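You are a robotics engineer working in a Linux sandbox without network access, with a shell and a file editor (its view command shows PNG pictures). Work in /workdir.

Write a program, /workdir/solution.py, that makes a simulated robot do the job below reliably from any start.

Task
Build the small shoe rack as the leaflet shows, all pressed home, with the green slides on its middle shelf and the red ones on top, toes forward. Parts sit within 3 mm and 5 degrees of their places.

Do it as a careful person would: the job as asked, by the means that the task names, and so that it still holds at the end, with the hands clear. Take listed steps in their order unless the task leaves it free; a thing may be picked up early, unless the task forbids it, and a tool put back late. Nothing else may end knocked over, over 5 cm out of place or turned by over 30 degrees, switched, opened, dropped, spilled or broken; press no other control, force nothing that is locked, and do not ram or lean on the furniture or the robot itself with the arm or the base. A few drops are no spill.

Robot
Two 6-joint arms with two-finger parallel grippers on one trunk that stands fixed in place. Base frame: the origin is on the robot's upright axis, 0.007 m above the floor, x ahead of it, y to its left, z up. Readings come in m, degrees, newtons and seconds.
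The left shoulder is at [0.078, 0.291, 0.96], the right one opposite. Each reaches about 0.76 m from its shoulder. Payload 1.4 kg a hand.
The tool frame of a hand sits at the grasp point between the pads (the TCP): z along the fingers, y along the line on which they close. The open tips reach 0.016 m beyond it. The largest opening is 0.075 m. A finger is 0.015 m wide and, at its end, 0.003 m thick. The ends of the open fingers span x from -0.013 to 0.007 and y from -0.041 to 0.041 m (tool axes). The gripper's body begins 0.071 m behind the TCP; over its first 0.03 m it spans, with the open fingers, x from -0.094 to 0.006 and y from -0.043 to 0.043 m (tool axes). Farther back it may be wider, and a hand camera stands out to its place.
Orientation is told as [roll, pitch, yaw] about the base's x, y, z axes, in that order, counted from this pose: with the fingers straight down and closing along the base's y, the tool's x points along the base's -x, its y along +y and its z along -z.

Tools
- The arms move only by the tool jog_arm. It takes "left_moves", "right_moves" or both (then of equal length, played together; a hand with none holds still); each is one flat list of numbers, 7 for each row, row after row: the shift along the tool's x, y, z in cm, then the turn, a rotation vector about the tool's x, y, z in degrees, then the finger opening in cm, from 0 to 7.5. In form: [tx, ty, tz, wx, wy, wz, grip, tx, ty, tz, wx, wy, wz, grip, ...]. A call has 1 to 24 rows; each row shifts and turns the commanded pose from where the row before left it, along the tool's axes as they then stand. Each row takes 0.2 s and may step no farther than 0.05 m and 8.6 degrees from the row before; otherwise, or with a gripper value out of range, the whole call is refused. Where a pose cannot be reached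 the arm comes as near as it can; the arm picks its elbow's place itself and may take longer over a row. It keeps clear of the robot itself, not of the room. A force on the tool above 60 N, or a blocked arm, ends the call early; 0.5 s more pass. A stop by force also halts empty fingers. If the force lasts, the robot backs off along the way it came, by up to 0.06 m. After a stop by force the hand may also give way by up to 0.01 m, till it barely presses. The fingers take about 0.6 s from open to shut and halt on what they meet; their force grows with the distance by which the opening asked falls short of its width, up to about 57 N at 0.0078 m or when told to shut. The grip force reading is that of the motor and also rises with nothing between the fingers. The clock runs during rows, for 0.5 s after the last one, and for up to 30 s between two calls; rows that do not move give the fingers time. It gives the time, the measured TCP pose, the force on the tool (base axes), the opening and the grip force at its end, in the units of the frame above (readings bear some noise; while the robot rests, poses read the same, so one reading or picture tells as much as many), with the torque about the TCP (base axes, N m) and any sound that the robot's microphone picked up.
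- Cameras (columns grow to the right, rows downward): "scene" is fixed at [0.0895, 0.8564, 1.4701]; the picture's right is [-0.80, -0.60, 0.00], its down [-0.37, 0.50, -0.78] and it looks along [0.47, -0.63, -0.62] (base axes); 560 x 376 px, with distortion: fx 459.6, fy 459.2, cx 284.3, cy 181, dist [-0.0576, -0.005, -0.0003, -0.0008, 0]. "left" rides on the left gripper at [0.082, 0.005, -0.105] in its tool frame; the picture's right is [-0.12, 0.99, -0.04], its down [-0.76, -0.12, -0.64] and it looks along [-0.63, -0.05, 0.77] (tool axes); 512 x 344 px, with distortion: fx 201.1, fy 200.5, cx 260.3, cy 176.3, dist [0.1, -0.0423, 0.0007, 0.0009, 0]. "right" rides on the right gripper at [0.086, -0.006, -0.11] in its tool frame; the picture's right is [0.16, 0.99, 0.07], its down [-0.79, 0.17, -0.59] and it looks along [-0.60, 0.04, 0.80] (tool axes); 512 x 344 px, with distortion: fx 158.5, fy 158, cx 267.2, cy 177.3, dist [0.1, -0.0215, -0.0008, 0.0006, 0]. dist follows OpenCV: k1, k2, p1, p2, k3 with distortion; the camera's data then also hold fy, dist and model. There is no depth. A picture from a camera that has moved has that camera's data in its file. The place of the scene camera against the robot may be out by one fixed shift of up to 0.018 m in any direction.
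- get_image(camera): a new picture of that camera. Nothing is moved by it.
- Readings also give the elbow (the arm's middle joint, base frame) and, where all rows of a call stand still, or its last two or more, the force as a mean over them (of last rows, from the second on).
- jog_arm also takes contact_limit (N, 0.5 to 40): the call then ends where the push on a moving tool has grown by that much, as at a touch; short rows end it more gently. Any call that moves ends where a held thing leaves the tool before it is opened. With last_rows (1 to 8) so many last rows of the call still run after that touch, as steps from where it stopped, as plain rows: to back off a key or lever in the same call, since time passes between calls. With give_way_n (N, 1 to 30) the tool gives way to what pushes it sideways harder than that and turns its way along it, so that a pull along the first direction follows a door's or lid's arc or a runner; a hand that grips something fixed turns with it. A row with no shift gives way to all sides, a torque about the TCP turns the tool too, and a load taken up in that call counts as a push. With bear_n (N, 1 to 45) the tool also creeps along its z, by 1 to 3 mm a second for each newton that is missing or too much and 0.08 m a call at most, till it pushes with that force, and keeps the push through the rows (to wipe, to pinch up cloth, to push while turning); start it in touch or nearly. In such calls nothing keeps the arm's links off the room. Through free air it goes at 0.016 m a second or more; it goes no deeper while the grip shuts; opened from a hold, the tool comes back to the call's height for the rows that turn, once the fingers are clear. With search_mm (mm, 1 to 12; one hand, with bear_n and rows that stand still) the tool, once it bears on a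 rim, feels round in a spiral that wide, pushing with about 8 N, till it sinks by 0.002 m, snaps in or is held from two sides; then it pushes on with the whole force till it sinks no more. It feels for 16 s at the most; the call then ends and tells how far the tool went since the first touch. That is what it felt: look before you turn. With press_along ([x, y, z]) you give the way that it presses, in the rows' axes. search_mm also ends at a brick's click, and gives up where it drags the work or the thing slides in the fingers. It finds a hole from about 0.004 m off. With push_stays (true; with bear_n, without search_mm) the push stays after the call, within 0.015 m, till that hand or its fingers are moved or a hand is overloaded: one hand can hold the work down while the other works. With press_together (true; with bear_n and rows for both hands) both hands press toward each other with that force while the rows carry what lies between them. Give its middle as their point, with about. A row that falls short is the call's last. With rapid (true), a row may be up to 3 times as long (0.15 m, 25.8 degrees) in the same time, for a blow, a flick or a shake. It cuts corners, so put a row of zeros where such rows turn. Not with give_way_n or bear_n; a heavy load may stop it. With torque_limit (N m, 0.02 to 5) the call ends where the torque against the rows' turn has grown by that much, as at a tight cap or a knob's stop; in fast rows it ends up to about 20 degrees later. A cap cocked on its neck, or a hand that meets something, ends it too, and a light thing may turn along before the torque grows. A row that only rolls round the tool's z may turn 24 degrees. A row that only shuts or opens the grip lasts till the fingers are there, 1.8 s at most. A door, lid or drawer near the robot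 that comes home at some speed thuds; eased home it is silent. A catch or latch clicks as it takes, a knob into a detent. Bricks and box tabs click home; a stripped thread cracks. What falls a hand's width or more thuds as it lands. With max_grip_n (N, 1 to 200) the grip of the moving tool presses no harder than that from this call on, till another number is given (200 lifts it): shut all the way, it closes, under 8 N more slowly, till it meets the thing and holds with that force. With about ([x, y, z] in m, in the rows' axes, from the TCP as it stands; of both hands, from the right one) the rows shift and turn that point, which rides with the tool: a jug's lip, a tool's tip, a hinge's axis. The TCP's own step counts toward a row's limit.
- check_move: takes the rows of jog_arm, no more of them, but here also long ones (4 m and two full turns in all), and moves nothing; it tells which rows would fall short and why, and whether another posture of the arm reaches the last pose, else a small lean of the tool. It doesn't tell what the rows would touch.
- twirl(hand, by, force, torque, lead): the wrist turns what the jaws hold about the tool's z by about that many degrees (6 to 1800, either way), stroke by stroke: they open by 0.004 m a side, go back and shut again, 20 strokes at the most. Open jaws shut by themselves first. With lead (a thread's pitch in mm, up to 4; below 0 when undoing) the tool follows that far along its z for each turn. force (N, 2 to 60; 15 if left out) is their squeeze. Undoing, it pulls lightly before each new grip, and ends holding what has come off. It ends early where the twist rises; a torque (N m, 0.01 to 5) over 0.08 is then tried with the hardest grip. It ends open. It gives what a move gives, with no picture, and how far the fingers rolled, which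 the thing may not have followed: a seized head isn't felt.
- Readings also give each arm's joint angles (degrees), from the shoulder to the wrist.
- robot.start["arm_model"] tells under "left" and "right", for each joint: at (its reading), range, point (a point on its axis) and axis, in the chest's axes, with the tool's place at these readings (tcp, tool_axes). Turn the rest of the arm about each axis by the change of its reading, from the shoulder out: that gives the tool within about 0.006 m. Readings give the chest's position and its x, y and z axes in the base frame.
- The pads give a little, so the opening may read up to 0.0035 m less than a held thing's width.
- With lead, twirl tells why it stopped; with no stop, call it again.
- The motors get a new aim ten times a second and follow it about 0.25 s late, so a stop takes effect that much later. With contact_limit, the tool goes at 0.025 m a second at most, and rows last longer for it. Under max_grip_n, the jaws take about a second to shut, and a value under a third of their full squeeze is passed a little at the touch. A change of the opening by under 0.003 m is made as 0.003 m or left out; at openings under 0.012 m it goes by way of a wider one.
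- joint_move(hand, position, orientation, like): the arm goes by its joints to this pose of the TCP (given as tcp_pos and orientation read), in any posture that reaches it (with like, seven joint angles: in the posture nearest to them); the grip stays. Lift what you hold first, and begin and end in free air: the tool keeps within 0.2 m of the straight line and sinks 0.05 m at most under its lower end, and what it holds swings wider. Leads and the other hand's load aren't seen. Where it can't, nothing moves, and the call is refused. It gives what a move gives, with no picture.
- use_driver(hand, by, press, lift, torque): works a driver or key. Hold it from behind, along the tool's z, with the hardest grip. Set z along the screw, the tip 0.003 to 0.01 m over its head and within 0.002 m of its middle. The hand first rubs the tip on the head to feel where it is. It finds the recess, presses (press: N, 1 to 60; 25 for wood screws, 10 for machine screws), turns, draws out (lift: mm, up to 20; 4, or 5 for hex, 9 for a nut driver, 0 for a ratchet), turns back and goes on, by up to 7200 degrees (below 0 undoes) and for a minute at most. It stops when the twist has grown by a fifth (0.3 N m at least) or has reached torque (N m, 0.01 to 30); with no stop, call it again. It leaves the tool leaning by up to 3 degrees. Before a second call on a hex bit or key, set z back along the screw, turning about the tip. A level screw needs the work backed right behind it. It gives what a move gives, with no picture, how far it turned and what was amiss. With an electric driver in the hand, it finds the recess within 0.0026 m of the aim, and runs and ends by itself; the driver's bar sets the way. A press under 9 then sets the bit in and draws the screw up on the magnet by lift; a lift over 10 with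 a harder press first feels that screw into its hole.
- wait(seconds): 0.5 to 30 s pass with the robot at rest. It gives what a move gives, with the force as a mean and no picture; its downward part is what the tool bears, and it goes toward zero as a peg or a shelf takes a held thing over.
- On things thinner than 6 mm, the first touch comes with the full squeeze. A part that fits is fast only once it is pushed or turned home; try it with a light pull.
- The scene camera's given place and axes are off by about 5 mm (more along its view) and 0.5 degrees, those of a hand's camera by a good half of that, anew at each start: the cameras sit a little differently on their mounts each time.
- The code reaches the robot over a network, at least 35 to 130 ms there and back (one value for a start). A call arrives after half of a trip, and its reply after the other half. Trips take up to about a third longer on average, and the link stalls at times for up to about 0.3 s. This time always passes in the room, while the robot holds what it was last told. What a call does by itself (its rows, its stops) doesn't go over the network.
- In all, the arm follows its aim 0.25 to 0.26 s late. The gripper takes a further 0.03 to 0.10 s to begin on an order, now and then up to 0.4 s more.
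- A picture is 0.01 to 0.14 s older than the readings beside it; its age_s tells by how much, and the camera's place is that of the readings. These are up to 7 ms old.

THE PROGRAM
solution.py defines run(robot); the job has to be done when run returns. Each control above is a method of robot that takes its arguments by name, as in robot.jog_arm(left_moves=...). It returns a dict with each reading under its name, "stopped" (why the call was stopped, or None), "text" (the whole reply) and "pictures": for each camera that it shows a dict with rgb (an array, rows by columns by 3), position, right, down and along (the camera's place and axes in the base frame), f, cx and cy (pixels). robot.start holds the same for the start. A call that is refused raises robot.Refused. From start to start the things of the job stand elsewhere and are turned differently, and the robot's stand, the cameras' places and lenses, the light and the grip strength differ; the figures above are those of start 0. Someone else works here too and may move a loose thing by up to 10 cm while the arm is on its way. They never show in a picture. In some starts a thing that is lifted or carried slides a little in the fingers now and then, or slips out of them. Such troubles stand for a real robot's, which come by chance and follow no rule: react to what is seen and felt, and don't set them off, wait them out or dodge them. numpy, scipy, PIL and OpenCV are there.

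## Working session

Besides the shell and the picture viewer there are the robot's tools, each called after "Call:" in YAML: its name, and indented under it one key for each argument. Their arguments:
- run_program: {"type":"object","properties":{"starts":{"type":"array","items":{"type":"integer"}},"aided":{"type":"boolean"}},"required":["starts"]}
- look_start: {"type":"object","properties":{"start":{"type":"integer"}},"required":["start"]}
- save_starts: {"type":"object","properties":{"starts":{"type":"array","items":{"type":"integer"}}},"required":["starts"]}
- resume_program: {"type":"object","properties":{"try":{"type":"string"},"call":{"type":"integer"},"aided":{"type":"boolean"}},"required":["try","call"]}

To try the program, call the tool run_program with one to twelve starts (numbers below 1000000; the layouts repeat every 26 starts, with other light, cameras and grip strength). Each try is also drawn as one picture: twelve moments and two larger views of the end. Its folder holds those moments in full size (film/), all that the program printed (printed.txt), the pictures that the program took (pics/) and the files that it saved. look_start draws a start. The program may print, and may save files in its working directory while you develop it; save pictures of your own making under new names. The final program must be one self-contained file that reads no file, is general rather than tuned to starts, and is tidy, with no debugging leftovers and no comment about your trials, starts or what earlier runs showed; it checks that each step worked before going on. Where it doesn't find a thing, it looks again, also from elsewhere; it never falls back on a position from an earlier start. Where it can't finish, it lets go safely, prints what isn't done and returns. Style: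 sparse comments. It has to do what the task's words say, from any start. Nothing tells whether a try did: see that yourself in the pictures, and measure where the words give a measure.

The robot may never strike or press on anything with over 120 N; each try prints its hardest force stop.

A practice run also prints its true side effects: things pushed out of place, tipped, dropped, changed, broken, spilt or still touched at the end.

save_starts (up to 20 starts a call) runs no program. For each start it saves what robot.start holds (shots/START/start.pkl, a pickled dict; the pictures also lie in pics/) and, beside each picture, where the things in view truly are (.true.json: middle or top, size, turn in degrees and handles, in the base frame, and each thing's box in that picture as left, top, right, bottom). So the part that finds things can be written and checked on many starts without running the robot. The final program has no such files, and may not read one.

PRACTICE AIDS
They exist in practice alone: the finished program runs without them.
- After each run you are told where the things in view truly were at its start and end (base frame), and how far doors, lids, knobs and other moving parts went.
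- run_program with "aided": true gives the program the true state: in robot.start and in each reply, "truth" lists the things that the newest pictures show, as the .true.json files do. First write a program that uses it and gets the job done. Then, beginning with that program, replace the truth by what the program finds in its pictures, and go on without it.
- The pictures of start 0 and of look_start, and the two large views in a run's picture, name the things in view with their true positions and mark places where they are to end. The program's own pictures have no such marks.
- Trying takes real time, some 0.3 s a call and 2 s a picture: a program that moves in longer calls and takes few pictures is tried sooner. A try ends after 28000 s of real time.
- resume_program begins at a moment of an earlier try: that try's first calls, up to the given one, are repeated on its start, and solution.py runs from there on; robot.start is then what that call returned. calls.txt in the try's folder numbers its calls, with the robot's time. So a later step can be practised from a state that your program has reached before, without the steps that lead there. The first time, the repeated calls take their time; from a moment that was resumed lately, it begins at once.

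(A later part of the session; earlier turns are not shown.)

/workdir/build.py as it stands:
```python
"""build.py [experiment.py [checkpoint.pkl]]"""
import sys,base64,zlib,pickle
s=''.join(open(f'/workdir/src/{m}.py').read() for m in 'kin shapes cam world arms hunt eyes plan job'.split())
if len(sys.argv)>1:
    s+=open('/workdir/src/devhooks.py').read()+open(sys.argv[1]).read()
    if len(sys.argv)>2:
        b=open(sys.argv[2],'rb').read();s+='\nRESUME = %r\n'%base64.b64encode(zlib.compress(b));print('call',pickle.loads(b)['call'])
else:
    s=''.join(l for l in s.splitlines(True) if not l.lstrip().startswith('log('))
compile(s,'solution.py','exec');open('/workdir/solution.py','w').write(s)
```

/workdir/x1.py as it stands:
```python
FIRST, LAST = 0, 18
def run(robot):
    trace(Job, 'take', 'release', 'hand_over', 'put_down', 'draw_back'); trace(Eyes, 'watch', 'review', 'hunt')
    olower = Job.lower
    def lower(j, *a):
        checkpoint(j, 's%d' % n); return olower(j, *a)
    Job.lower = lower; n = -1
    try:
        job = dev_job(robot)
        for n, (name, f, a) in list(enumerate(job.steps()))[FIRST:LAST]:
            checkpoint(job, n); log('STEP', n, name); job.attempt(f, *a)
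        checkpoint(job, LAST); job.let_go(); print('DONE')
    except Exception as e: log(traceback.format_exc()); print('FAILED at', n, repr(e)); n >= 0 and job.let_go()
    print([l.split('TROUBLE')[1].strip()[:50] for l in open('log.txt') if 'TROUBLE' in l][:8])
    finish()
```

```bash
cd /workdir && rm -f runs/04*/v*.pkl runs/053*/v*.pkl runs/054*/v*.pkl; df -h . | tail -1; python build.py x1.py; cat src/eyes.py
```

```text
/dev/vda        252G   43G   39G  53% /


# ---------------------------------------------------------------- finding things

# Places to look round from (for the left hand, mirrored for the right): x, y, z, heading, tilt.
LOOKOUTS = [(0.36, 0.37, 1.05, -8, 24), (0.40, 0.17, 1.08, -28, 32), (0.33, 0.20, 1.03, 25, 12), (0.50, 0.30, 1.03, -60, 38),
            (0.24, 0.42, 1.02, 0, 2), (0.54, 0.36, 1.05, 10, 36)]


def lookout(hand, n):
    x, y, z, heading, tilt = LOOKOUTS[n]
    return pose(tool_axes(SIDE[hand] * heading, tilt), (x, SIDE[hand] * y, z))


def lying(thing):
    """How a thing lies on the work."""
    if thing.shape is TUBE:
        return pose(ry(90), (-TUBE_LENGTH / 2, 0, TUBE_RADIUS))
    return shift(z=SHELF_HEIGHT if thing.shape is SHELF else 0.0)


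class Eyes:
    def __init__(self, robot, world, arms):
        self.robot, self.world, self.arms = robot, world, arms
        self.gauged, self.missed, self.first_views = {"scene"}, set(), []

    def view(self, camera):
        return self.world.view(camera, self.robot.get_image(camera=camera)["pictures"][camera])

    def tour(self):
        """Pictures of all cameras, with the free hands at one lookout after another."""
        world, arms = self.world, self.arms
        for n in range(len(LOOKOUTS)):
            for hand in SIDE:
                q = world.joints_for(hand, lookout(hand, n))[0]
                outmost = max((SIDE[hand] * world.place(thing)[1, 3] for thing in world.known()), default=1)
                risky = n > 2 and world.ground is None and LOOKOUTS[n][1] > outmost + 0.08  # a wall may stand beyond the things
                if not risky and not world.held(hand) and arms.room(hand, q, world.obstacles(hand), OPEN) > 0.04:
                    arms.opening[hand] = OPEN
                    with contextlib.suppress(Trouble):
                        arms.travel(hand, lookout(hand, n))
            yield [self.view(camera) for camera in ("scene", *SIDE)]

    def survey(self):
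        """Finds all things and, from the shelves' patterns, the errors of arms and cameras."""
        world = self.world
        colours = {camera: {} for camera in world.lens}

        def scan(view):
            self.first_views.append((view, world.q.get(view.camera)))
            for shelf in set(world.shelves) & self.scan(view):
                colours[view.camera][shelf] = np.median(colour_of(view, shelf, shelf.fit), 0)

        for hand in SIDE:
            world.see_fingers(world.lens[hand])
            world.mask_hand(world.lens[hand])
        scan(world.lens["scene"])
        for n, views in enumerate(itertools.chain(self.tour(), self.tour())):
            for view in views:
                scan(view)
            compared = [seen for seen in colours.values() if len(seen) == 3]
            if n >= 2 and compared and len(world.known()) == len(world.things) and all(colours[hand] for hand in SIDE):
                break
        else:
            missing = {thing.name for thing in world.things if not thing.placed()}
            raise Trouble("not found: " + (", ".join(missing) or "a clear view of the shelves"))
        tone = {shelf: sum(seen[shelf] for seen in compared) for shelf in world.shelves}
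        blue = min(tone, key=lambda shelf: tone[shelf] @ [1, -1])
        world.shelves = [blue] + sorted(set(tone) - {blue}, key=lambda shelf: tone[shelf] @ [1, 0.5])
        for shelf, colour in zip(world.shelves, ("blue", "cream", "pink")):
            shelf.name, shelf.colour = colour + " shelf", colour
        world.rest(blue, lying(blue), True)
        world.mark_out()

    def review(self):
        """Looks round till every thing has been seen again, where it was or elsewhere."""
        world, seen, sure, sightings = self.world, set(), set(), []
        loose = {thing for thing in world.things if not thing.done and thing.parent not in (*SIDE, world.block)}
        for thing in world.known():
            if thing.root() is thing:
                world.stir(thing, 3, 2)
        for views in self.tour():
            for view in views:
                shown = self.scan(view, sure | {thing.root() for thing in sure})
                seen |= shown
                sure |= {thing for thing in shown if world.vagueness(thing) < 0.003}
                sightings.append(Sighting(world, view, world.camera(view.camera)))
            if sure >= loose:
                break
        self.missed = loose - seen
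        for slide in (slide for slide in world.slides if slide.placed() and slide.parent is None):
            T = world.place(slide)
            top = world.top(T[:3, 3] + 0.01 * UP)
            if abs(T[2, 3] - top) < 0.006 and tilt_of(T) < 7:
                world.rest(slide, shift(z=(top - world.floor) / world.size), False)
        for tube in world.fallen():
            self.hunt(tube, sightings)

    def hunt(self, tube, sightings):
        """Takes a closer look at where a fallen tube seems to lie, till that place stands the test."""
        world, middle = self.world, np.zeros(3)
        old = [Sighting(world, view, world.camera(view.camera, q=q)) for view, q in self.first_views]
        for _ in range(5):
            tube.T = None
            T, merit = TubeHunt(world, old, sightings).best()
            spots = apply(T, np.outer([0, 0.5, 1], TUBE_LENGTH * world.size * UP))
            log("hunt", merit, spots[1], tilt_of(T))
            if merit < 0.15:
                return
            world.put(tube, None, T, spread(0.5, 0.5))
            world.loosen(tube, spread([2, 2, 4], 2), pose(T[:3, :3], spots[1]))
            if length(spots[1] - middle) < 0.02:
                return
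            middle = spots[1]
            shelf = min(filter(Thing.placed, world.shelves), key=lambda shelf: length(world.place(shelf)[:3, 3] - middle))
            for hand in (hand for hand in SIDE if not world.held(hand)):
                with contextlib.suppress(Trouble):
                    self.watch(hand, [shelf, tube], spots)
                    view = self.view(hand)
                    world.locate(view, shelf)
                    sightings += 2 * [Sighting(world, view, world.camera(hand))]
                    self.arms.park(hand)

    def scan(self, view, sure=()):
        """The things that a picture shows; those that aren't where they were are looked for all over it."""
        world, seen = self.world, set()
        fits = {shelf: shelf.placed() and world.match(view, shelf) for shelf in world.shelves}
        for shelf in sorted((s for s in fits if fits[s]), key=lambda s: -fits[s].count * fits[s].share ** 4):
            if world.locate(view, shelf):
                seen.add(shelf)
                self.gauged.add(view.camera)
        if view.camera not in self.gauged and any(shelf.placed() for shelf in world.shelves):
            return seen
        for thing in world.things:
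            if thing in seen or thing.shape is TUBE and (thing.done or thing.parent in (None, world.block)):
                continue
            found = world.locate(view, thing) if thing.placed() else False
            gone = found is False or not found and thing in self.missed
            if gone and thing.parent not in SIDE and not thing.done and thing not in sure:
                found = thing.shape is not TUBE and world.search(view, thing, self.ways(thing))
            if found:
                seen.add(thing)
        return seen

    def ways(self, thing):
        """How a thing may lie. Once the job has begun, a slide may have fallen on a shelf, or a shelf on something else."""
        world, heights = self.world, {0.0}
        if thing.shape is SLIDE and world.ground is not None:
            heights |= {SHELF_HEIGHT + n * STOREY * shelf.done for n, shelf in enumerate(world.shelves)}
        if thing in world.shelves[1:] and world.ground is not None:
            heights |= {0.015, 0.03}
        return [shift(z=height) @ lying(thing) for height in sorted(heights)]

    def look(self, cameras, things, wary=False):
        """Takes new pictures and returns the things that they show. If wary, what is held is expected to have slipped."""
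        world, seen, denied, sound = self.world, set(), set(), set()
        views = [self.view(camera) for camera in cameras]
        for thing in world.known():
            if thing.root() is thing:
                world.stir(thing, 0.3, 0.3 if thing.parent in SIDE else 0.15)
        anchors = [shelf for shelf in world.shelves if shelf.parent not in SIDE]
        slipping = [thing for thing in things if wary and thing.parent in SIDE]
        for group in (anchors, [thing for thing in things if thing not in anchors + slipping]):
            for view, thing in itertools.product(views, group):
                found = world.locate(view, thing) if thing.placed() else None
                if found:
                    seen |= {thing, thing.root()}
                    sound.add(view)
                elif found is False:
                    denied.add((view, thing))
            for view, thing in list(denied):
                if view not in sound and view.camera in SIDE and thing in seen and world.regauge(view, thing):
                    denied.remove((view, thing))
                    sound.add(view)
        for thing in things:
            doubted = thing in slipping or any((view, thing) in denied for view in views)
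            if doubted and (thing.root() not in seen or thing.parent in SIDE or thing.shape is SLIDE):
                if self.follow(thing, sorted(views, key=lambda view: (view, thing) not in denied)):
                    seen |= {thing, thing.root()}
            if thing in slipping and thing in seen and thing.shape is TUBE and world.see_foot(views, thing):
                self.follow(thing, views)
        return seen

    def follow(self, thing, views):
        """Looks ever farther round a thing's place, and keeps the place on which the pictures agree best."""
        world, root, held = self.world, thing.root(), thing.parent in SIDE
        before = world.snapshot(root)
        best = 0, before
        trials = [(0, 0, 0), (3, 2, 0), (8, 8, 0)]
        if held:
            trials = [(2, 2.5, 0), (6, 8, 0), (10, 20, 0)] + [(6, 8, swing) for swing in world.swings(thing) if thing.shape is not SHELF]
        for n, (mm, deg, swing) in enumerate(trials):
            root.T = pose(ry(swing)) @ root.T
            world.stir(root, mm, deg)
            fits = [world.locate(view, thing) and thing.fit for view in views]
            merit = 0.85 ** min(n, 3) * sum(0.5 if fit is None else fit and fit.share ** 4 for fit in fits)
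            if any(fit and fit.share > 0.8 * bool(swing) for fit in fits) and merit > best[0]:
                best = merit, world.snapshot(root)
            world.restore(root, before)
            if False not in fits and all(fit.share > 0.8 * held for fit in fits if fit):
                break
        world.restore(root, best[1])
        return best[0] > 0

    def confirm(self, cameras, things):
        seen = self.look(cameras, things, True)
        for thing in things:
            if thing.root() not in seen:
                raise Trouble(f"the {thing.name} isn't seen where it should be")

    def sight(self, camera, poses, thing, focus):
        """Information on a thing's pose about the focus that a camera would get from each of the poses."""
        world, lens = self.world, self.world.lens[camera]
        P = apply(world.place(thing), thing.shape.marks * world.size)
        ray = P - poses[:, None, :3, 3]
        eyes = np.repeat(poses[:, :3, 3], len(P), 0)
        shown = lens.shows(apply(inv(poses), P))[1]
        shown &= ~hidden(eyes, eyes + ray.reshape(-1, 3), *world.screens(camera, [thing])).reshape(shown.shape)
        weight = shown * (lens.f[0] / np.maximum(length(ray), 0.15) / 0.2) ** 2 / len(P)
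        if thing.shape is SHELF:
            weight *= np.clip(-3 * unit(ray)[..., 2] - 0.5, 0.02, 1) ** 2
        weight *= np.clip(5 * shown.mean(1, keepdims=True) - 1.5, 0, 1)
        across = np.eye(3) - unit(ray)[..., None] * unit(ray)[..., None, :]
        J = point_motion(P - focus)
        return np.einsum("pia,np,npij,pjb->nab", J, weight, across, J, optimize=True)

    def insight(self, camera, poses, things, focus):
        """The same for how two things stand to each other; what a thing is fitted to tells about it, too."""
        doubt = 0
        for thing in things:
            info = np.diag(spread(30, 3) ** -2) + self.sight(camera, poses, thing, focus)
            if thing.root() is not thing:
                info += 0.3 * self.sight(camera, poses, thing.root(), focus)
            doubt = doubt + inv(info)
        return inv(doubt)

    def vantage(self, hand, things, spots):
        """A pose from which this hand's camera best helps the others to see how two things meet at the spots."""
        world, focus, n = self.world, spots.mean(0), 4000
        heading, tilt, roll, far = world.rng.uniform([-150, 15, -70, 0.13], [150, 100, 70, 0.45], (n, 4)).T
        axes = tool_axes(heading, tilt) @ rz(roll + 90)
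        cameras = pose(axes @ rot(world.rng.normal([0.1, 0, 0], [0.25, 0.35, 0], (n, 3))), focus - far[:, None] * axes[..., 2])
        poses = cameras @ inv(world.on_hand(hand))
        q, room = world.joints_for(hand, poses)
        keep = np.flatnonzero(room > 8)
        keep = keep[self.arms.room(hand, q[keep], world.obstacles(hand), OPEN) > 0.035][:300]
        if not len(keep):
            return None
        info = self.insight(hand, cameras[keep], things, focus)
        for camera in world.lens:
            info += 0.3 * self.insight(camera, world.camera(camera)[None], things, focus)
        J = point_motion(spots - focus) * [[1], [1], [0.5]]
        error = np.sqrt(np.einsum("pia,nab,pib->n", J, inv(info), J) / len(spots))
        return poses[keep[np.argmin(error * (1 + length(q[keep] - world.q[hand]) / 600))]]

    def watch(self, hand, things, spots):
        vantage = self.vantage(hand, things, spots)
        if vantage is not None:
            self.arms.opening[hand] = OPEN
            self.arms.travel(hand, vantage)
```

```bash
cd /workdir && python build.py x1.py && tail -18 solution.py | head -5 && sed -n 285,362p src/job.py
```

```text
    for n in names: setattr(cls, n, wrap_(getattr(cls, n), n))
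def finish():
    flush(); pickle.dump(LOG['calls'], open('calls.pkl', 'wb')); pickle.dump(LOG['moves'], open('moves.pkl', 'wb')); import resource; print('cpu %.0f MB %d' % (time.process_time(), resource.getrusage(0).ru_maxrss // 1024))
FIRST, LAST = 0, 18
def run(robot):
        for slide in world.slides:
            if slide.done and gap(home, world.relative(slide, shelf))[0] < SLIDE_AT:
                slide.done = False
                world.stir(slide, 1, 1)
                self.eyes.watch("left", [shelf, slide], apply(world.place(slide), SLIDE_SPOTS))
                slide.done = self.lies_at(slide, shelf, home, 0.0026)
                if slide.done:
                    return
        self.set_slide(colour, shelf, side)

    def steps(self):
        world, checks = self.world, []
        blue, cream, pink = world.shelves

        def reach(spot):
            return min(length(apply(world.place(blue) @ world.facing(blue), spot) - arm_base(hand)) for hand in SIDE)

        for below, above, colour in ((blue, cream, "green"), (cream, pink, "red")):
            for corner in sorted(CORNERS, key=lambda corner: (-corner[1], -reach(corner))):
                yield f"a tube on the {below.name}", self.set_tube, (below, corner)
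            yield from checks
            yield f"the {above.name}", self.set_shelf, (above, below)
            sides = sorted((1, -1), key=lambda side: -reach([side * SLIDE_AT, 0, 0]))
            for side in sides:
                yield f"a {colour} slide", self.set_slide, (colour, above, side)
            checks = [(f"the check of a {colour} slide", self.check_slide, (colour, above, side)) for side in sides]
        yield from checks

    def draw_back(self):
        """Takes the hands out into free air; one that is shut without a proper hold opens first."""
        world, arms, report = self.world, self.arms, self.arms.stopped or ""
        for hand in SIDE:
            thing = world.held(hand)
            if thing and (world.width[hand] < 0.003 or f"({hand} hand): the held thing left" in report):
                thing.parent = thing.T = None
            with contextlib.suppress(Trouble):
                if world.held(hand) or arms.opening[hand]:
                    arms.back_off(hand, 0, UP if thing else None)
                else:
                    self.release(hand)

    def attempt(self, step, *arguments):
        self.arms.snaps = 0
        for self.failures in range(7):
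            self.planner.whim = max(self.failures - 1, 0) / 2
            try:
                return step(*arguments)
            except (Trouble, np.linalg.LinAlgError):
                log("TROUBLE", sys.exc_info()[1])
                self.draw_back()
                self.eyes.review()
        step(*arguments)

    def let_go(self):
        self.draw_back()
        for hand in SIDE:
            for _ in range(3):
                place = self.world.held(hand) and self.planner.station(hand, None)
                with contextlib.suppress(Trouble):
                    if place is not None:
                        self.put_down(hand, place)
            with contextlib.suppress(Trouble):
                if not self.world.held(hand):
                    self.arms.park(hand)


def run(robot):
    job, left = Job(robot), ["the whole rack"]
    try:
        job.eyes.survey()
        steps = list(job.steps())
        for n, (_, step, arguments) in enumerate(steps):
            left = [name for name, _, _ in steps[n:]]
            job.attempt(step, *arguments)
    except Exception as trouble:
        print(f"Stopped because {trouble}. Not done: {', '.join(left)}.")
    finally:
        job.let_go()
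```

Call:
run_program:
  starts: [244,206,226,227,228,229,230,231,232,233]
  aided: true

```text
start 244: the program ran to its end; ended at 1059 s after 811 calls; force stops 0; side effects: none; picture: runs/058_start244/film.png
truly, at the start (base frame, m): small blue shelf middle [0.468, 0.098, 0.774], turned -85.0 degrees; small green slide middle [0.499, -0.275, 0.784], turned -175.0 degrees; small green slide middle [0.454, 0.47, 0.784], turned -155.0 degrees; small red slide middle [0.303, -0.326, 0.784], turned 33.0 degrees; small red slide middle [0.213, 0.483, 0.784], turned 88.0 degrees; small cream shelf middle [0.399, 0.325, 0.774], turned -175.0 degrees; small pink shelf middle [0.441, -0.164, 0.774], turned -173.0 degrees; short tube middle [0.342, -0.021, 0.828], turned 21.0 degrees; short tube middle [0.294, -0.024, 0.828], turned 21.0 degrees; short tube middle [0.338, 0.048, 0.828], turned -86.0 degrees; short tube middle [0.291, 0.046, 0.828], turned 67.0 degrees; short tube middle [0.335, 0.118, 0.828], turned 107.0 degrees; short tube middle [0.287, 0.116, 0.828], turned -39.0 degrees; short tube middle [0.331, 0.188, 0.828], turned 170.0 degrees; short tube middle [0.283, 0.185, 0.828], turned -171.0 degrees; tube block middle [0.313, 0.082, 0.772], turned 93.0 degrees
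truly, at the end (base frame, m): small blue shelf middle [0.466, 0.1, 0.774], turned -85.0 degrees; small green slide middle [0.461, 0.156, 0.944], turned -175.0 degrees; small green slide middle [0.471, 0.043, 0.944], turned -176.0 degrees; small red slide middle [0.47, 0.043, 1.074], turned -175.0 degrees; small red slide middle [0.462, 0.155, 1.074], turned -175.0 degrees; small cream shelf middle [0.466, 0.1, 0.904], turned 95.0 degrees; small pink shelf middle [0.466, 0.1, 1.034], turned -85.0 degrees; short tube middle [0.415, -0.043, 0.97], turned -21.0 degrees; short tube middle [0.392, 0.231, 0.97], turned 132.0 degrees; short tube middle [0.517, 0.242, 0.97], turned -27.0 degrees; short tube middle [0.54, -0.032, 0.97], turned 87.0 degrees; short tube middle [0.415, -0.043, 0.84], turned 153.0 degrees; short tube middle [0.392, 0.231, 0.84], turned -53.0 degrees; short tube middle [0.54, -0.032, 0.84], turned -113.0 degrees; short tube middle [0.517, 0.242, 0.84], turned -64.0 degrees
DONE
['the cream shelf has moved', 'the green slide lies off its place']
cpu 127 MB 416

start 206: the program ran to its end; ended at 1059 s after 862 calls; force stops 0; side effects: none; picture: runs/058_start206/film.png
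truly, at the start (base frame, m): small blue shelf middle [0.468, 0.116, 0.775], turned 83.0 degrees; small green slide middle [0.282, -0.264, 0.785], turned 6.0 degrees; small green slide middle [0.5, 0.516, 0.785], turned 5.0 degrees; small red slide middle [0.43, -0.271, 0.785], turned -169.0 degrees; small red slide middle [0.35, 0.515, 0.785], turned 41.0 degrees; small cream shelf middle [0.418, 0.379, 0.775], turned -172.0 degrees; small pink shelf middle [0.374, -0.127, 0.775], turned 173.0 degrees; short tube middle [0.298, 0.015, 0.83], turned 97.0 degrees; short tube middle [0.251, 0.026, 0.83], turned -1.0 degrees; short tube middle [0.313, 0.085, 0.83], turned 145.0 degrees; short tube middle [0.265, 0.095, 0.83], turned -171.0 degrees; short tube middle [0.328, 0.155, 0.83], turned 40.0 degrees; short tube middle [0.28, 0.165, 0.83], turned -22.0 degrees; short tube middle [0.343, 0.225, 0.83], turned 35.0 degrees; short tube middle [0.295, 0.235, 0.83], turned 155.0 degrees; tube block middle [0.297, 0.125, 0.773], turned 78.0 degrees
truly, at the end (base frame, m): small blue shelf middle [0.431, 0.031, 0.775], turned 96.0 degrees; small green slide middle [0.424, 0.087, 0.948], turned -173.0 degrees; small green slide middle [0.437, -0.024, 0.948], turned -173.0 degrees; small red slide middle [0.436, -0.025, 1.081], turned -174.0 degrees; small red slide middle [0.425, 0.087, 1.081], turned -174.0 degrees; small cream shelf middle [0.431, 0.031, 0.907], turned -84.0 degrees; small pink shelf middle [0.431, 0.031, 1.04], turned 96.0 degrees; short tube middle [0.383, -0.115, 0.975], turned 40.0 degrees; short tube middle [0.352, 0.164, 0.975], turned 122.0 degrees; short tube middle [0.48, 0.178, 0.975], turned -121.0 degrees; short tube middle [0.51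, -0.101, 0.975], turned -138.0 degrees; short tube middle [0.383, -0.115, 0.843], turned -17.0 degrees; short tube middle [0.352, 0.164, 0.843], turned -4.0 degrees; short tube middle [0.48, 0.178, 0.843], turned 128.0 degrees; short tube middle [0.51, -0.101, 0.843], turned -127.0 degrees; tube block middle [0.29, 0.122, 0.773], turned 81.0 degrees
DONE
["the green slide isn't seen where it should be", "the cream shelf isn't seen where it should be"]
cpu 159 MB 473

start 226: the program ran to its end; ended at 995 s after 791 calls; force stops 0; side effects: none; picture: runs/058_start226/film.png
truly, at the start (base frame, m): small blue shelf middle [0.486, 0.059, 0.772], turned -95.0 degrees; small green slide middle [0.367, 0.477, 0.782], turned 18.0 degrees; small green slide middle [0.297, -0.328, 0.782], turned 58.0 degrees; small red slide middle [0.555, 0.442, 0.782], turned -178.0 degrees; small red slide middle [0.473, -0.364, 0.782], turned 169.0 degrees; small cream shelf middle [0.457, 0.323, 0.772], turned 175.0 degrees; small pink shelf middle [0.39, -0.173, 0.772], turned -3.0 degrees; short tube middle [0.334, -0.047, 0.828], turned -7.0 degrees; short tube middle [0.285, -0.043, 0.828], turned -110.0 degrees; short tube middle [0.34, 0.026, 0.828], turned 121.0 degrees; short tube middle [0.29, 0.029, 0.828], turned -74.0 degrees; short tube middle [0.345, 0.098, 0.828], turned -165.0 degrees; short tube middle [0.295, 0.102, 0.828], turned -41.0 degrees; short tube middle [0.35, 0.171, 0.828], turned 161.0 degrees; short tube middle [0.3, 0.174, 0.828], turned 55.0 degrees; tube block middle [0.317, 0.064, 0.769], turned 86.0 degrees
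truly, at the end (base frame, m): small blue shelf middle [0.485, 0.059, 0.772], turned -95.0 degrees; small green slide middle [0.48, 0.0, 0.949], turned 175.0 degrees; small green slide middle [0.489, 0.116, 0.949], turned 175.0 degrees; small red slide middle [0.479, 0.001, 1.084], turned 174.0 degrees; small red slide middle [0.49, 0.116, 1.084], turned 175.0 degrees; small cream shelf middle [0.485, 0.059, 0.907], turned -95.0 degrees; small pink shelf middle [0.485, 0.059, 1.042], turned 85.0 degrees; short tube middle [0.407, -0.078, 0.976], turned -68.0 degrees; short tube middle [0.432, 0.207, 0.976], turned 9.0 degrees; short tube middle [0.537, -0.09, 0.976], turned 90.0 degrees; short tube middle [0.562, 0.195, 0.976], turned 45.0 degrees; short tube middle [0.407, -0.078, 0.841], turned -138.0 degrees; short tube middle [0.433, 0.207, 0.841], turned -117.0 degrees; short tube middle [0.537, -0.09, 0.841], turned -155.0 degrees; short tube middle [0.562, 0.195, 0.841], turned 142.0 degrees
DONE
['the red slide has moved']
cpu 141 MB 523

start 227: the program ran to its end; ended at 1041 s after 853 calls; force stops 0; side effects: none; picture: runs/058_start227/film.png
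truly, at the start (base frame, m): small blue shelf middle [0.501, -0.133, 0.758], turned -105.0 degrees; small green slide middle [0.405, -0.533, 0.768], turned -120.0 degrees; small green slide middle [0.264, -0.487, 0.768], turned -34.0 degrees; small red slide middle [0.496, 0.271, 0.768], turned 175.0 degrees; small red slide middle [0.658, 0.224, 0.768], turned -176.0 degrees; small cream shelf middle [0.517, 0.129, 0.758], turned 159.0 degrees; small pink shelf middle [0.397, -0.373, 0.758], turned -10.0 degrees; short tube middle [0.363, -0.205, 0.812], turned -92.0 degrees; short tube middle [0.315, -0.197, 0.812], turned 66.0 degrees; short tube middle [0.375, -0.135, 0.812], turned -11.0 degrees; short tube middle [0.327, -0.127, 0.812], turned -71.0 degrees; short tube middle [0.387, -0.066, 0.812], turned -65.0 degrees; short tube middle [0.339, -0.058, 0.812], turned 97.0 degrees; short tube middle [0.399, 0.003, 0.812], turned -34.0 degrees; short tube middle [0.351, 0.011, 0.812], turned -8.0 degrees; tube block middle [0.357, -0.097, 0.756], turned 80.0 degrees
truly, at the end (base frame, m): small blue shelf middle [0.487, -0.132, 0.758], turned -106.0 degrees; small green slide middle [0.501, -0.078, 0.929], turned 165.0 degrees; small green slide middle [0.472, -0.185, 0.929], turned 164.0 degrees; small red slide middle [0.501, -0.077, 1.06], turned 165.0 degrees; small red slide middle [0.471, -0.185, 1.06], turned 164.0 degrees; small cream shelf middle [0.487, -0.132, 0.889], turned 74.0 degrees; small pink shelf middle [0.487, -0.132, 1.019], turned 74.0 degrees; short tube middle [0.389, -0.248, 0.956], turned -130.0 degrees; short tube middle [0.586, -0.015, 0.956], turned 27.0 degrees; short tube middle [0.511, -0.282, 0.956], turned -31.0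 degrees; short tube middle [0.389, -0.248, 0.825], turned 150.0 degrees; short tube middle [0.464, 0.019, 0.956], turned -26.0 degrees; short tube middle [0.511, -0.282, 0.825], turned -44.0 degrees; short tube middle [0.464, 0.019, 0.825], turned 122.0 degrees; tube block middle [0.362, -0.095, 0.756], turned 81.0 degrees; rack board middle [0.444, -0.125, 0.737], turned -107.0 degrees
DONE
[]
cpu 112 MB 435

start 228: the program ran to its end; ended at 1096 s after 829 calls; force stops 0; side effects: none; picture: runs/058_start228/film.png
truly, at the start (base frame, m): small blue shelf middle [0.581, -0.169, 0.775], turned -88.0 degrees; small green slide middle [0.382, 0.212, 0.785], turned 17.0 degrees; small green slide middle [0.448, -0.533, 0.785], turned -160.0 degrees; small red slide middle [0.574, 0.198, 0.785], turned 5.0 degrees; small red slide middle [0.622, -0.565, 0.785], turned -147.0 degrees; small cream shelf middle [0.524, -0.407, 0.775], turned 179.0 degrees; small pink shelf middle [0.527, 0.081, 0.775], turned 1.0 degrees; short tube middle [0.388, -0.045, 0.829], turned 25.0 degrees; short tube middle [0.436, -0.046, 0.829], turned 56.0 degrees; short tube middle [0.386, -0.114, 0.829], turned 133.0 degrees; short tube middle [0.433, -0.116, 0.829], turned -89.0 degrees; short tube middle [0.383, -0.184, 0.829], turned -116.0 degrees; short tube middle [0.431, -0.185, 0.829], turned 137.0 degrees; short tube middle [0.381, -0.253, 0.829], turned 57.0 degrees; short tube middle [0.428, -0.255, 0.829], turned 47.0 degrees; tube block middle [0.408, -0.15, 0.773], turned -92.0 degrees
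truly, at the end (base frame, m): small blue shelf middle [0.578, -0.171, 0.775], turned -88.0 degrees; small green slide middle [0.581, -0.227, 0.944], turned -178.0 degrees; small green slide middle [0.577, -0.116, 0.944], turned -178.0 degrees; small red slide middle [0.577, -0.116, 1.073], turned -179.0 degrees; small red slide middle [0.579, -0.228, 1.073], turned -178.0 degrees; small cream shelf middle [0.578, -0.171, 0.904], turned -88.0 degrees; small pink shelf middle [0.578, -0.171, 1.033], turned -88.0 degrees; short tube middle [0.52, -0.309, 0.97], turned -61.0 degrees; short tube middle [0.512, -0.036, 0.97], turned 29.0 degrees; short tube middle [0.636, -0.032, 0.97], turned 47.0 degrees; short tube middle [0.645, -0.305, 0.97], turned -116.0 degrees; short tube middle [0.511, -0.036, 0.841], turned -124.0 degrees; short tube middle [0.52, -0.31, 0.841], turned 141.0 degrees; short tube middle [0.636, -0.032, 0.841], turned 61.0 degrees; tube block middle [0.411, -0.149, 0.773], turned -92.0 degrees; rack board middle [0.524, -0.171, 0.755], turned -88.0 degrees
DONE
['a pose is out of reach']
cpu 125 MB 421

start 229: the program ran to its end; ended at 1175 s after 872 calls; force stops 0; side effects: none; picture: runs/058_start229/film.png
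truly, at the start (base frame, m): small blue shelf middle [0.434, 0.135, 0.758], turned -74.0 degrees; small green slide middle [0.187, 0.508, 0.769], turned -180.0 degrees; small green slide middle [0.562, -0.217, 0.769], turned 17.0 degrees; small red slide middle [0.385, -0.266, 0.769], turned 2.0 degrees; small red slide middle [0.364, 0.524, 0.769], turned 7.0 degrees; small cream shelf middle [0.327, 0.383, 0.758], turned 8.0 degrees; small pink shelf middle [0.438, -0.117, 0.758], turned -166.0 degrees; short tube middle [0.322, -0.005, 0.814], turned 11.0 degrees; short tube middle [0.274, -0.016, 0.814], turned 59.0 degrees; short tube middle [0.306, 0.065, 0.814], turned -100.0 degrees; short tube middle [0.258, 0.054, 0.814], turned -168.0 degrees; short tube middle [0.29, 0.135, 0.814], turned 118.0 degrees; short tube middle [0.242, 0.124, 0.814], turned 68.0 degrees; short tube middle [0.274, 0.205, 0.814], turned 158.0 degrees; short tube middle [0.226, 0.194, 0.814], turned -108.0 degrees; tube block middle [0.274, 0.095, 0.756], turned 103.0 degrees
truly, at the end (base frame, m): small blue shelf middle [0.438, 0.137, 0.758], turned -74.0 degrees; small green slide middle [0.453, 0.083, 0.934], turned -163.0 degrees; small green slide middle [0.42, 0.193, 0.934], turned -164.0 degrees; small red slide middle [0.422, 0.192, 1.067], turned -163.0 degrees; small red slide middle [0.455, 0.082, 1.067], turned -163.0 degrees; small cream shelf middle [0.438, 0.137, 0.892], turned -73.0 degrees; small pink shelf middle [0.438, 0.137, 1.026], turned -74.0 degrees; short tube middle [0.416, -0.017, 0.961], turned -34.0 degrees; short tube middle [0.335, 0.254, 0.961], turned 166.0 degrees; short tube middle [0.459, 0.291, 0.961], turned -21.0 degrees; short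 tube middle [0.54, 0.02, 0.961], turned -135.0 degrees; short tube middle [0.416, -0.017, 0.827], turned 32.0 degrees; short tube middle [0.336, 0.255, 0.827], turned 12.0 degrees; short tube middle [0.539, 0.019, 0.827], turned -123.0 degrees; short tube middle [0.46, 0.291, 0.827], turned 0.0 degrees
DONE
['the red slide lies off its place']
cpu 200 MB 423

start 230: the program ran to its end; ended at 949 s after 727 calls; force stops 0; side effects: none; picture: runs/058_start230/film.png
truly, at the start (base frame, m): small blue shelf middle [0.455, 0.172, 0.766], turned -80.0 degrees; small green slide middle [0.302, 0.546, 0.776], turned -158.0 degrees; small green slide middle [0.436, -0.224, 0.776], turned 27.0 degrees; small red slide middle [0.577, -0.178, 0.776], turned -143.0 degrees; small red slide middle [0.447, 0.588, 0.776], turned 8.0 degrees; small cream shelf middle [0.359, 0.426, 0.766], turned -163.0 degrees; small pink shelf middle [0.484, -0.069, 0.766], turned -167.0 degrees; short tube middle [0.363, 0.04, 0.819], turned 134.0 degrees; short tube middle [0.316, 0.032, 0.819], turned 149.0 degrees; short tube middle [0.351, 0.107, 0.819], turned -59.0 degrees; short tube middle [0.305, 0.1, 0.819], turned 131.0 degrees; short tube middle [0.34, 0.175, 0.819], turned -179.0 degrees; short tube middle [0.294, 0.167, 0.819], turned -142.0 degrees; short tube middle [0.329, 0.243, 0.819], turned 120.0 degrees; short tube middle [0.283, 0.235, 0.819], turned 93.0 degrees; tube block middle [0.323, 0.137, 0.764], turned 99.0 degrees
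truly, at the end (base frame, m): small blue shelf middle [0.463, 0.095, 0.766], turned -75.0 degrees; small green slide middle [0.477, 0.044, 0.933], turned -164.0 degrees; small green slide middle [0.449, 0.149, 0.933], turned -165.0 degrees; small red slide middle [0.477, 0.042, 1.06], turned -165.0 degrees; small red slide middle [0.447, 0.149, 1.06], turned -165.0 degrees; small cream shelf middle [0.463, 0.095, 0.893], turned 105.0 degrees; small pink shelf middle [0.463, 0.095, 1.021], turned -75.0 degrees; short tube middle [0.439, -0.051, 0.958], turned 155.0 degrees; short tube middle [0.368, 0.209, 0.958], turned -97.0 degrees; short tube middle [0.487, 0.241, 0.958], turned 6.0 degrees; short tube middle [0.558, -0.019, 0.958], turned 152.0 degrees; short tube middle [0.438, -0.051, 0.831], turned 129.0 degrees; short tube middle [0.368, 0.21, 0.831], turned -137.0 degrees; short tube middle [0.487, 0.241, 0.831], turned -129.0 degrees; short tube middle [0.557, -0.019, 0.831], turned 100.0 degrees; tube block middle [0.326, 0.135, 0.764], turned 99.0 degrees
DONE
["the cream shelf isn't seen where it should be"]
cpu 106 MB 397

start 231: the program ran to its end; ended at 1075 s after 902 calls; force stops 0; side effects: none; picture: runs/058_start231/film.png
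truly, at the start (base frame, m): small blue shelf middle [0.537, 0.07, 0.774], turned -97.0 degrees; small green slide middle [0.539, -0.299, 0.785], turned -10.0 degrees; small green slide middle [0.338, -0.291, 0.785], turned 175.0 degrees; small red slide middle [0.438, 0.471, 0.785], turned -175.0 degrees; small red slide middle [0.631, 0.44, 0.785], turned 154.0 degrees; small cream shelf middle [0.513, 0.321, 0.774], turned 173.0 degrees; small pink shelf middle [0.453, -0.166, 0.774], turned 173.0 degrees; short tube middle [0.348, 0.187, 0.831], turned -6.0 degrees; short tube middle [0.398, 0.187, 0.831], turned -153.0 degrees; short tube middle [0.348, 0.115, 0.831], turned -95.0 degrees; short tube middle [0.398, 0.114, 0.831], turned -88.0 degrees; short tube middle [0.348, 0.042, 0.831], turned -23.0 degrees; short tube middle [0.397, 0.042, 0.831], turned -7.0 degrees; short tube middle [0.347, -0.031, 0.831], turned 44.0 degrees; short tube middle [0.397, -0.031, 0.831], turned -14.0 degrees; tube block middle [0.373, 0.078, 0.772], turned -90.0 degrees
truly, at the end (base frame, m): small blue shelf middle [0.533, 0.078, 0.774], turned -97.0 degrees; small green slide middle [0.541, 0.136, 0.951], turned 174.0 degrees; small green slide middle [0.525, 0.019, 0.951], turned 173.0 degrees; small red slide middle [0.54, 0.138, 1.086], turned 174.0 degrees; small red slide middle [0.526, 0.021, 1.086], turned 174.0 degrees; small cream shelf middle [0.533, 0.078, 0.909], turned -97.0 degrees; small pink shelf middle [0.533, 0.078, 1.044], turned -97.0 degrees; short tube middle [0.581, -0.071, 0.843], turned 3.0 degrees; short tube middle [0.614, 0.213, 0.843], turned -99.0 degrees; short tube middle [0.485, 0.228, 0.843], turned -102.0 degrees; short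 tube middle [0.451, -0.056, 0.843], turned -79.0 degrees; short tube middle [0.485, 0.228, 0.978], turned 61.0 degrees; short tube middle [0.614, 0.213, 0.978], turned 16.0 degrees; short tube middle [0.581, -0.071, 0.978], turned -67.0 degrees; short tube middle [0.451, -0.056, 0.978], turned -50.0 degrees
DONE
['the red slide lies off its place']
cpu 120 MB 414

start 232: the program ran to its end; ended at 1082 s after 839 calls; force stops 0; side effects: none; picture: runs/058_start232/film.png
truly, at the start (base frame, m): small blue shelf middle [0.468, 0.116, 0.775], turned 83.0 degrees; small green slide middle [0.282, -0.264, 0.785], turned 5.0 degrees; small green slide middle [0.5, 0.516, 0.785], turned 5.0 degrees; small red slide middle [0.43, -0.271, 0.785], turned -169.0 degrees; small red slide middle [0.35, 0.515, 0.785], turned 41.0 degrees; small cream shelf middle [0.419, 0.379, 0.775], turned -172.0 degrees; small pink shelf middle [0.374, -0.127, 0.775], turned 173.0 degrees; short tube middle [0.298, 0.015, 0.83], turned 97.0 degrees; short tube middle [0.251, 0.026, 0.83], turned -1.0 degrees; short tube middle [0.313, 0.085, 0.83], turned 145.0 degrees; short tube middle [0.265, 0.095, 0.83], turned -171.0 degrees; short tube middle [0.328, 0.155, 0.83], turned 40.0 degrees; short tube middle [0.28, 0.165, 0.83], turned -22.0 degrees; short tube middle [0.343, 0.224, 0.83], turned 35.0 degrees; short tube middle [0.295, 0.235, 0.83], turned 155.0 degrees; tube block middle [0.297, 0.125, 0.773], turned 78.0 degrees
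truly, at the end (base frame, m): small blue shelf middle [0.465, 0.113, 0.775], turned 83.0 degrees; small green slide middle [0.471, 0.17, 0.948], turned 173.0 degrees; small green slide middle [0.459, 0.056, 0.948], turned 174.0 degrees; small red slide middle [0.472, 0.171, 1.081], turned 173.0 degrees; small red slide middle [0.456, 0.057, 1.081], turned 173.0 degrees; small cream shelf middle [0.465, 0.113, 0.907], turned -97.0 degrees; small pink shelf middle [0.465, 0.113, 1.04], turned -97.0 degrees; short tube middle [0.385, -0.018, 0.975], turned 27.0 degrees; short tube middle [0.419, 0.26, 0.975], turned 109.0 degrees; short tube middle [0.546, 0.245, 0.975], turned -135.0 degrees; short tube middle [0.512, -0.034, 0.975], turned -151.0 degrees; short tube middle [0.385, -0.018, 0.843], turned -31.0 degrees; short tube middle [0.419, 0.26, 0.843], turned -31.0 degrees; short tube middle [0.546, 0.245, 0.843], turned 115.0 degrees; short tube middle [0.512, -0.034, 0.843], turned -140.0 degrees; tube block middle [0.301, 0.123, 0.773], turned 77.0 degrees
DONE
["the green slide isn't seen where it should be"]
cpu 150 MB 404

start 233: the program ran to its end; ended at 1114 s after 834 calls; force stops 0; side effects: none; picture: runs/058_start233/film.png
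truly, at the start (base frame, m): small blue shelf middle [0.516, 0.111, 0.769], turned -106.0 degrees; small green slide middle [0.344, 0.522, 0.779], turned -180.0 degrees; small green slide middle [0.584, 0.494, 0.779], turned 14.0 degrees; small red slide middle [0.384, -0.286, 0.779], turned 8.0 degrees; small red slide middle [0.545, -0.288, 0.779], turned 167.0 degrees; small cream shelf middle [0.486, -0.151, 0.769], turned 1.0 degrees; small pink shelf middle [0.49, 0.364, 0.769], turned 176.0 degrees; short tube middle [0.367, 0.024, 0.824], turned 83.0 degrees; short tube middle [0.319, 0.027, 0.824], turned 158.0 degrees; short tube middle [0.371, 0.095, 0.824], turned -112.0 degrees; short tube middle [0.323, 0.097, 0.824], turned 150.0 degrees; short tube middle [0.375, 0.165, 0.824], turned -141.0 degrees; short tube middle [0.327, 0.168, 0.824], turned -129.0 degrees; short tube middle [0.379, 0.235, 0.824], turned 49.0 degrees; short tube middle [0.331, 0.238, 0.824], turned -11.0 degrees; tube block middle [0.349, 0.131, 0.767], turned 87.0 degrees
truly, at the end (base frame, m): small blue shelf middle [0.512, 0.107, 0.769], turned -106.0 degrees; small green slide middle [0.498, 0.051, 0.941], turned 164.0 degrees; small green slide middle [0.527, 0.163, 0.941], turned 165.0 degrees; small red slide middle [0.529, 0.161, 1.072], turned 165.0 degrees; small red slide middle [0.497, 0.053, 1.072], turned 165.0 degrees; small cream shelf middle [0.512, 0.107, 0.9], turned 74.0 degrees; small pink shelf middle [0.512, 0.107, 1.031], turned 74.0 degrees; short tube middle [0.611, 0.224, 0.836], turned -168.0 degrees; short tube middle [0.536, -0.043, 0.836], turned 104.0 degrees; short tube middle [0.414, -0.009, 0.836], turned 176.0 degrees; short tube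 middle [0.536, -0.043, 0.967], turned 123.0 degrees; short tube middle [0.489, 0.258, 0.836], turned 146.0 degrees; short tube middle [0.611, 0.224, 0.967], turned -25.0 degrees; short tube middle [0.489, 0.258, 0.967], turned 128.0 degrees; short tube middle [0.414, -0.009, 0.967], turned 21.0 degrees; tube block middle [0.35, 0.131, 0.767], turned 87.0 degrees
DONE
["the red slide isn't seen where it should be"]
cpu 159 MB 411
```

```bash
cd /workdir && python t39.py 058; cat lg.sh; grep -n "STEP\|TROUBLE" runs/058_start206/log.txt | head -40; grep -n "STEP\|TROUBLE" runs/058_start230/log.txt | head -40; cat src/devhooks.py
```

```text
058_start206 1.024  0.3  1.6  1 |  1.2 -1.4  1 |  1.4  0.7 -0 |  0.2 -1.5 -0
058_start226 1.044 -0.5 -0.2  0 |  0.7 -0.8  0 |  0.6  0.7 -1 | -0.3 -0.7  0
058_start229 1.033  0.6  1.7  1 |  1.0  0.8 -0 | -1.1  0.2  1 | -0.6 -0.7  1
058_start230 0.984 -0.3  2.0  1 | -0.9  0.5 -0 |  0.2  0.1 -0 |  1.1  1.0 -0
058_start231 1.044  0.7 -1.6 -0 | -1.4 -0.4  1 | -0.1  0.6  1 | -0.2  1.5  1
058_start232 1.024 -0.5 -0.3  1 |  1.4 -0.3 -0 |  2.6  0.4 -0 |  0.5  0.8 -0
058_start233 1.012 -1.4 -1.6 -0 |  1.1  0.7  1 |  0.2  0.0  1 | -1.4 -0.7  1
058_start244 1.004 -0.3 -0.5 -1 |  0.3  0.5  0 |  0.7 -0.4  0 | -0.6 -0.6  0
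1 -1 [-0.18  0.14  0.22] [0.63 1.36 0.58]
1 1 [ 0.42 -0.05  0.22] [0.97 0.75 0.45]
0 -1 [0.56 0.27 0.1 ] [1.02 0.36 0.55]
0 1 [-0.17 -0.11  0.22] [0.71 0.99 0.38]
[1.5 1.6 1.6 1.6 1.7 1.8 1.8 2.1 2.1 2.6] 32
# lg.sh run from to [v]
if [ -z "$4" ]; then F="  view"; else F=XXXX; fi
awk -v a=$2 -v b=$3 '{t=substr($0,2,5)+0} t>=a && t<=b' runs/$1/log.txt | grep -v "CHECKPOINT\|$F" | grep -v "view [0-9]* [a-z]* *$" | cut -c1-150
12:[   44 #17] STEP 0 a tube on the blue shelf
45:[   95 #57] STEP 1 a tube on the blue shelf
79:[  143 #98] STEP 2 a tube on the blue shelf
119:[  196 #145] STEP 3 a tube on the blue shelf
154:[  244 #188] STEP 4 the cream shelf
204:[  329 #254] STEP 5 a green slide
257:[  403 #314] STEP 6 a green slide
286:[  454 #347] TROUBLE the green slide isn't seen where it should be
339:[  524 #408] STEP 7 a tube on the cream shelf
376:[  579 #453] STEP 8 a tube on the cream shelf
419:[  634 #504] STEP 9 a tube on the cream shelf
453:[  681 #546] STEP 10 a tube on the cream shelf
489:[  733 #591] STEP 11 the check of a green slide
496:[  737 #595] STEP 12 the check of a green slide
503:[  742 #599] STEP 13 the pink shelf
547:[  796 #648] TROUBLE the cream shelf isn't seen where it should be
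625:[  904 #743] STEP 14 a red slide
661:[  952 #781] STEP 15 a red slide
724:[ 1038 #850] STEP 16 the check of a red slide
731:[ 1043 #854] STEP 17 the check of a red slide
12:[   31 #17] STEP 0 a tube on the blue shelf
46:[   83 #56] STEP 1 a tube on the blue shelf
77:[  129 #92] STEP 2 a tube on the blue shelf
114:[  180 #134] STEP 3 a tube on the blue shelf
143:[  221 #168] STEP 4 the cream shelf
198:[  312 #236] STEP 5 a green slide
240:[  363 #280] STEP 6 a green slide
296:[  449 #344] STEP 7 a tube on the cream shelf
329:[  501 #382] STEP 8 a tube on the cream shelf
360:[  550 #419] STEP 9 a tube on the cream shelf
389:[  592 #453] STEP 10 a tube on the cream shelf
428:[  644 #497] STEP 11 the check of a green slide
435:[  648 #501] STEP 12 the check of a green slide
442:[  652 #505] STEP 13 the pink shelf
486:[  716 #556] TROUBLE the cream shelf isn't seen where it should be
529:[  792 #611] STEP 14 a red slide
571:[  844 #655] STEP 15 a red slide
624:[  928 #715] STEP 16 the check of a red slide
631:[  933 #719] STEP 17 the check of a red slide


# ---- dev only
import sys, pickle, time, traceback, copy
np.set_printoptions(precision=4, suppress=True, linewidth=200)
LOG = dict(t=0.0, n=0, truth=[], views=[], calls=[], moves=[])
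def log(*a, uv=None):
    if uv: uv[0].uv = uv[1]; return
    if a[0] != '  view': flush()
    print('[%5.0f #%d]' % (LOG['t'], len(LOG['calls'])), *a, file=open('log.txt', 'a'))
def mm(v): return (np.asarray(v) * 1000).round(1)
def pd(T): d = untwist(T); return '%s %s' % (mm(d[:3]), np.degrees(d[3:]).round(2))
class Spy:
    def __init__(s, r): s.r = r; s.start = r.start; s.Refused = r.Refused; LOG['truth'] = r.start.get('truth') or []; 
    def jog_arm(s, **k):
        r = s.r.jog_arm(**k); LOG['t'] = r['time']
        ex = [l for l in r['text'].split('\n') if not l.startswith(('left_', 'right_', 'time', 'chest', 'stops so', 'stopped')) and 'joints allow' not in l]
        if ex or r['stopped']: log('ROBOT', r['stopped'], ex)
        LOG['calls'].append({a: b for a, b in r.items() if a not in ('pictures', 'truth', 'text')})
        return r
    def joint_move(s, **k):
        try: r = s.r.joint_move(**k)
        except s.Refused as e: log('ROBOT refused', e); LOG['calls'].append(k); raise
        LOG['t'] = r['time']; LOG['calls'].append({a: b for a, b in r.items() if a not in ('pictures', 'truth', 'text')})
        if r['stopped']: log('ROBOT', r['stopped'])
        return r
    def get_image(s, **k):
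        r = s.r.get_image(**k); LOG['truth'] = r.get('truth') or []; LOG['calls'].append(k); return r
def state(w):
    ix = lambda p: w.things.index(p) if isinstance(p, Thing) else p
    return dict(x=w.x.copy(), P=w.P.copy(), q=dict(w.q), width=dict(w.width), fences=list(w.fences), ground=getattr(w, 'ground', None), shelves=[ix(t) for t in w.shelves],
                things=[(t.name, t.colour, ix(t.parent), t.T, t.done) for t in w.things], girth=[t.girth for t in w.things])
def flush():
    for v in LOG['views']:
        im = cv2.resize(v.rgb, None, fx=2, fy=2, interpolation=cv2.INTER_CUBIC)
        for ok, f in v.drawn:
            for u, m in zip(f.uv, f.met): cv2.circle(im, tuple(int(a) for a in u * 2 + 1), 1, ((0, 255, 0) if ok else (255, 255, 0)) if m else (255, 0, 0), -1)
        cv2.imwrite('o%03d.jpg' % v.n, (im if v.camera == 'scene' else im[::-1, ::-1])[..., ::-1])
        log('  view', v.n, v.camera, ' '.join(v.notes))
    LOG['views'] = []
def hook():
    ov, om, ol, os_, osend = World.view, World.match, World.locate, World.search, Arms.send
    def view(w, camera, picture):
        any(u.notes for u in LOG['views']) and flush(); v = ov(w, camera, picture); LOG['n'] += 1; v.n = LOG['n']; v.drawn = []; v.notes = []; LOG['views'].append(v)
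        pickle.dump(dict(cam=camera, pic=picture, state=state(w), truth=LOG['truth'], t=LOG['t'], call=len(LOG['calls'])), open('v%03d.pkl' % v.n, 'wb'))
        return v
    def match(w, v, t): w.last = om(w, v, t); return w.last
    def locate(w, v, t, *a, **k):
        r = ol(w, v, t, *a, **k); f = w.last
        if f and hasattr(v, 'notes'):
            v.notes.append('%s%s%d(%d,%.2f,%.1f)' % ('' if r else '!', t.name[:2] if 'block' not in t.name else 'BL', w.things.index(t), f.count, f.share, getattr(f, 'surprise', 0)))
            if f.count: v.drawn.append((r, f))
        return r
    def search(w, v, t, *a, **k):
        r = os_(w, v, t, *a, **k)
        if hasattr(v, 'notes'):
            v.notes.append('S:%s%d=%s' % (t.name[:2], w.things.index(t), r and '%d,%.2f' % (t.fit.count, t.fit.share)))
            if r: v.drawn.append((r, t.fit))
        return r
    def send(a, paths, *r, **k):
        flush(); a0, q0 = dict(a.aim), dict(a.world.q)
        try: osend(a, paths, *r, **k)
        finally: LOG['moves'] += [(h, sys._getframe(1).f_code.co_name, a0[h], q0[h], a.aim[h], a.world.q[h], np.array(p), a.force[h], LOG['t']) for h, p in paths.items()]
    World.view, World.match, World.locate, World.search, Arms.send = view, match, locate, search, send
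def compare(w, truth):
    out = []
    for t in w.known():
        T = w.place(t); c = apply(T, t.shape.middle * w.size)
        o = [u for u in truth if t.name in u['name'] and ('block' in t.name) == ('block' in u['name'])]
        if o and t.shape is not TUBE:
            u = min(o, key=lambda u: length(c - u['centre']))
            out.append('%s %s %.1f' % (t.name[:3], mm(c - u['centre']).round(0), wrap(yaw_of(T) - u['yaw'], 360 if t.shape is SLIDE else 180)))
    return ' | '.join(out)

def set_state(w, d):
    th = lambda p: w.things[p] if isinstance(p, int) else p
    w.x, w.P, w.q, w.width, w.fences, w.ground = d['x'].copy(), d['P'].copy(), dict(d['q']), dict(d['width']), list(d['fences']), d['ground']
    w.shelves = [th(i) for i in d['shelves']]
    for t, (t.name, t.colour, p, t.T, t.done) in zip(w.things, d['things']): t.parent = th(p)
    for t, g in zip(w.things, d.get('girth') or [SLIDE_WIDTH * w.size if t.shape is SLIDE else 0.016 for t in w.things]): t.girth = g
def checkpoint(job, name):
    a = job.arms; log('CHECKPOINT', name)
    pickle.dump(dict(state=state(job.world), arms={k: v for k, v in vars(a).items() if k not in ('robot', 'world', 'reply')}, start={k: v for k, v in a.robot.start.items() if k != 'truth'}, call=len(LOG['calls'])), open('c%s.pkl' % name, 'wb'))
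def dev_job(robot):
    hook(); robot = Spy(robot)
    if 'RESUME' not in globals():
        job = Job(robot); job.eyes.survey(); flush()
        if robot.start.get('truth'): log(compare(job.world, robot.start['truth']), job.world.size)
        return job
    import base64, zlib
    c = pickle.loads(zlib.decompress(base64.b64decode(RESUME))); robot.start = c['start']; LOG['calls'] = [None] * c['call']
    job = Job(robot)
    for h in SIDE: job.world.mask_hand(job.world.lens[h])
    set_state(job.world, c['state']); vars(job.arms).update(c['arms'])
    return job
def trace(cls, *names):
    def wrap_(f, n):
        def g(s, *a, **k):
            flush(); log('>', n, *[x if isinstance(x, str) else '%s%d' % (x.name, s.world.things.index(x)) if isinstance(x, Thing) else 'tilt %.0f' % (180 - tilt_of(x.T)) if isinstance(x, Grip) else '' for x in a])
            return f(s, *a, **k)
        return g
    for n in names: setattr(cls, n, wrap_(getattr(cls, n), n))
def finish():
    flush(); pickle.dump(LOG['calls'], open('calls.pkl', 'wb')); pickle.dump(LOG['moves'], open('moves.pkl', 'wb')); import resource; print('cpu %.0f MB %d' % (time.process_time(), resource.getrusage(0).ru_maxrss // 1024))
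```

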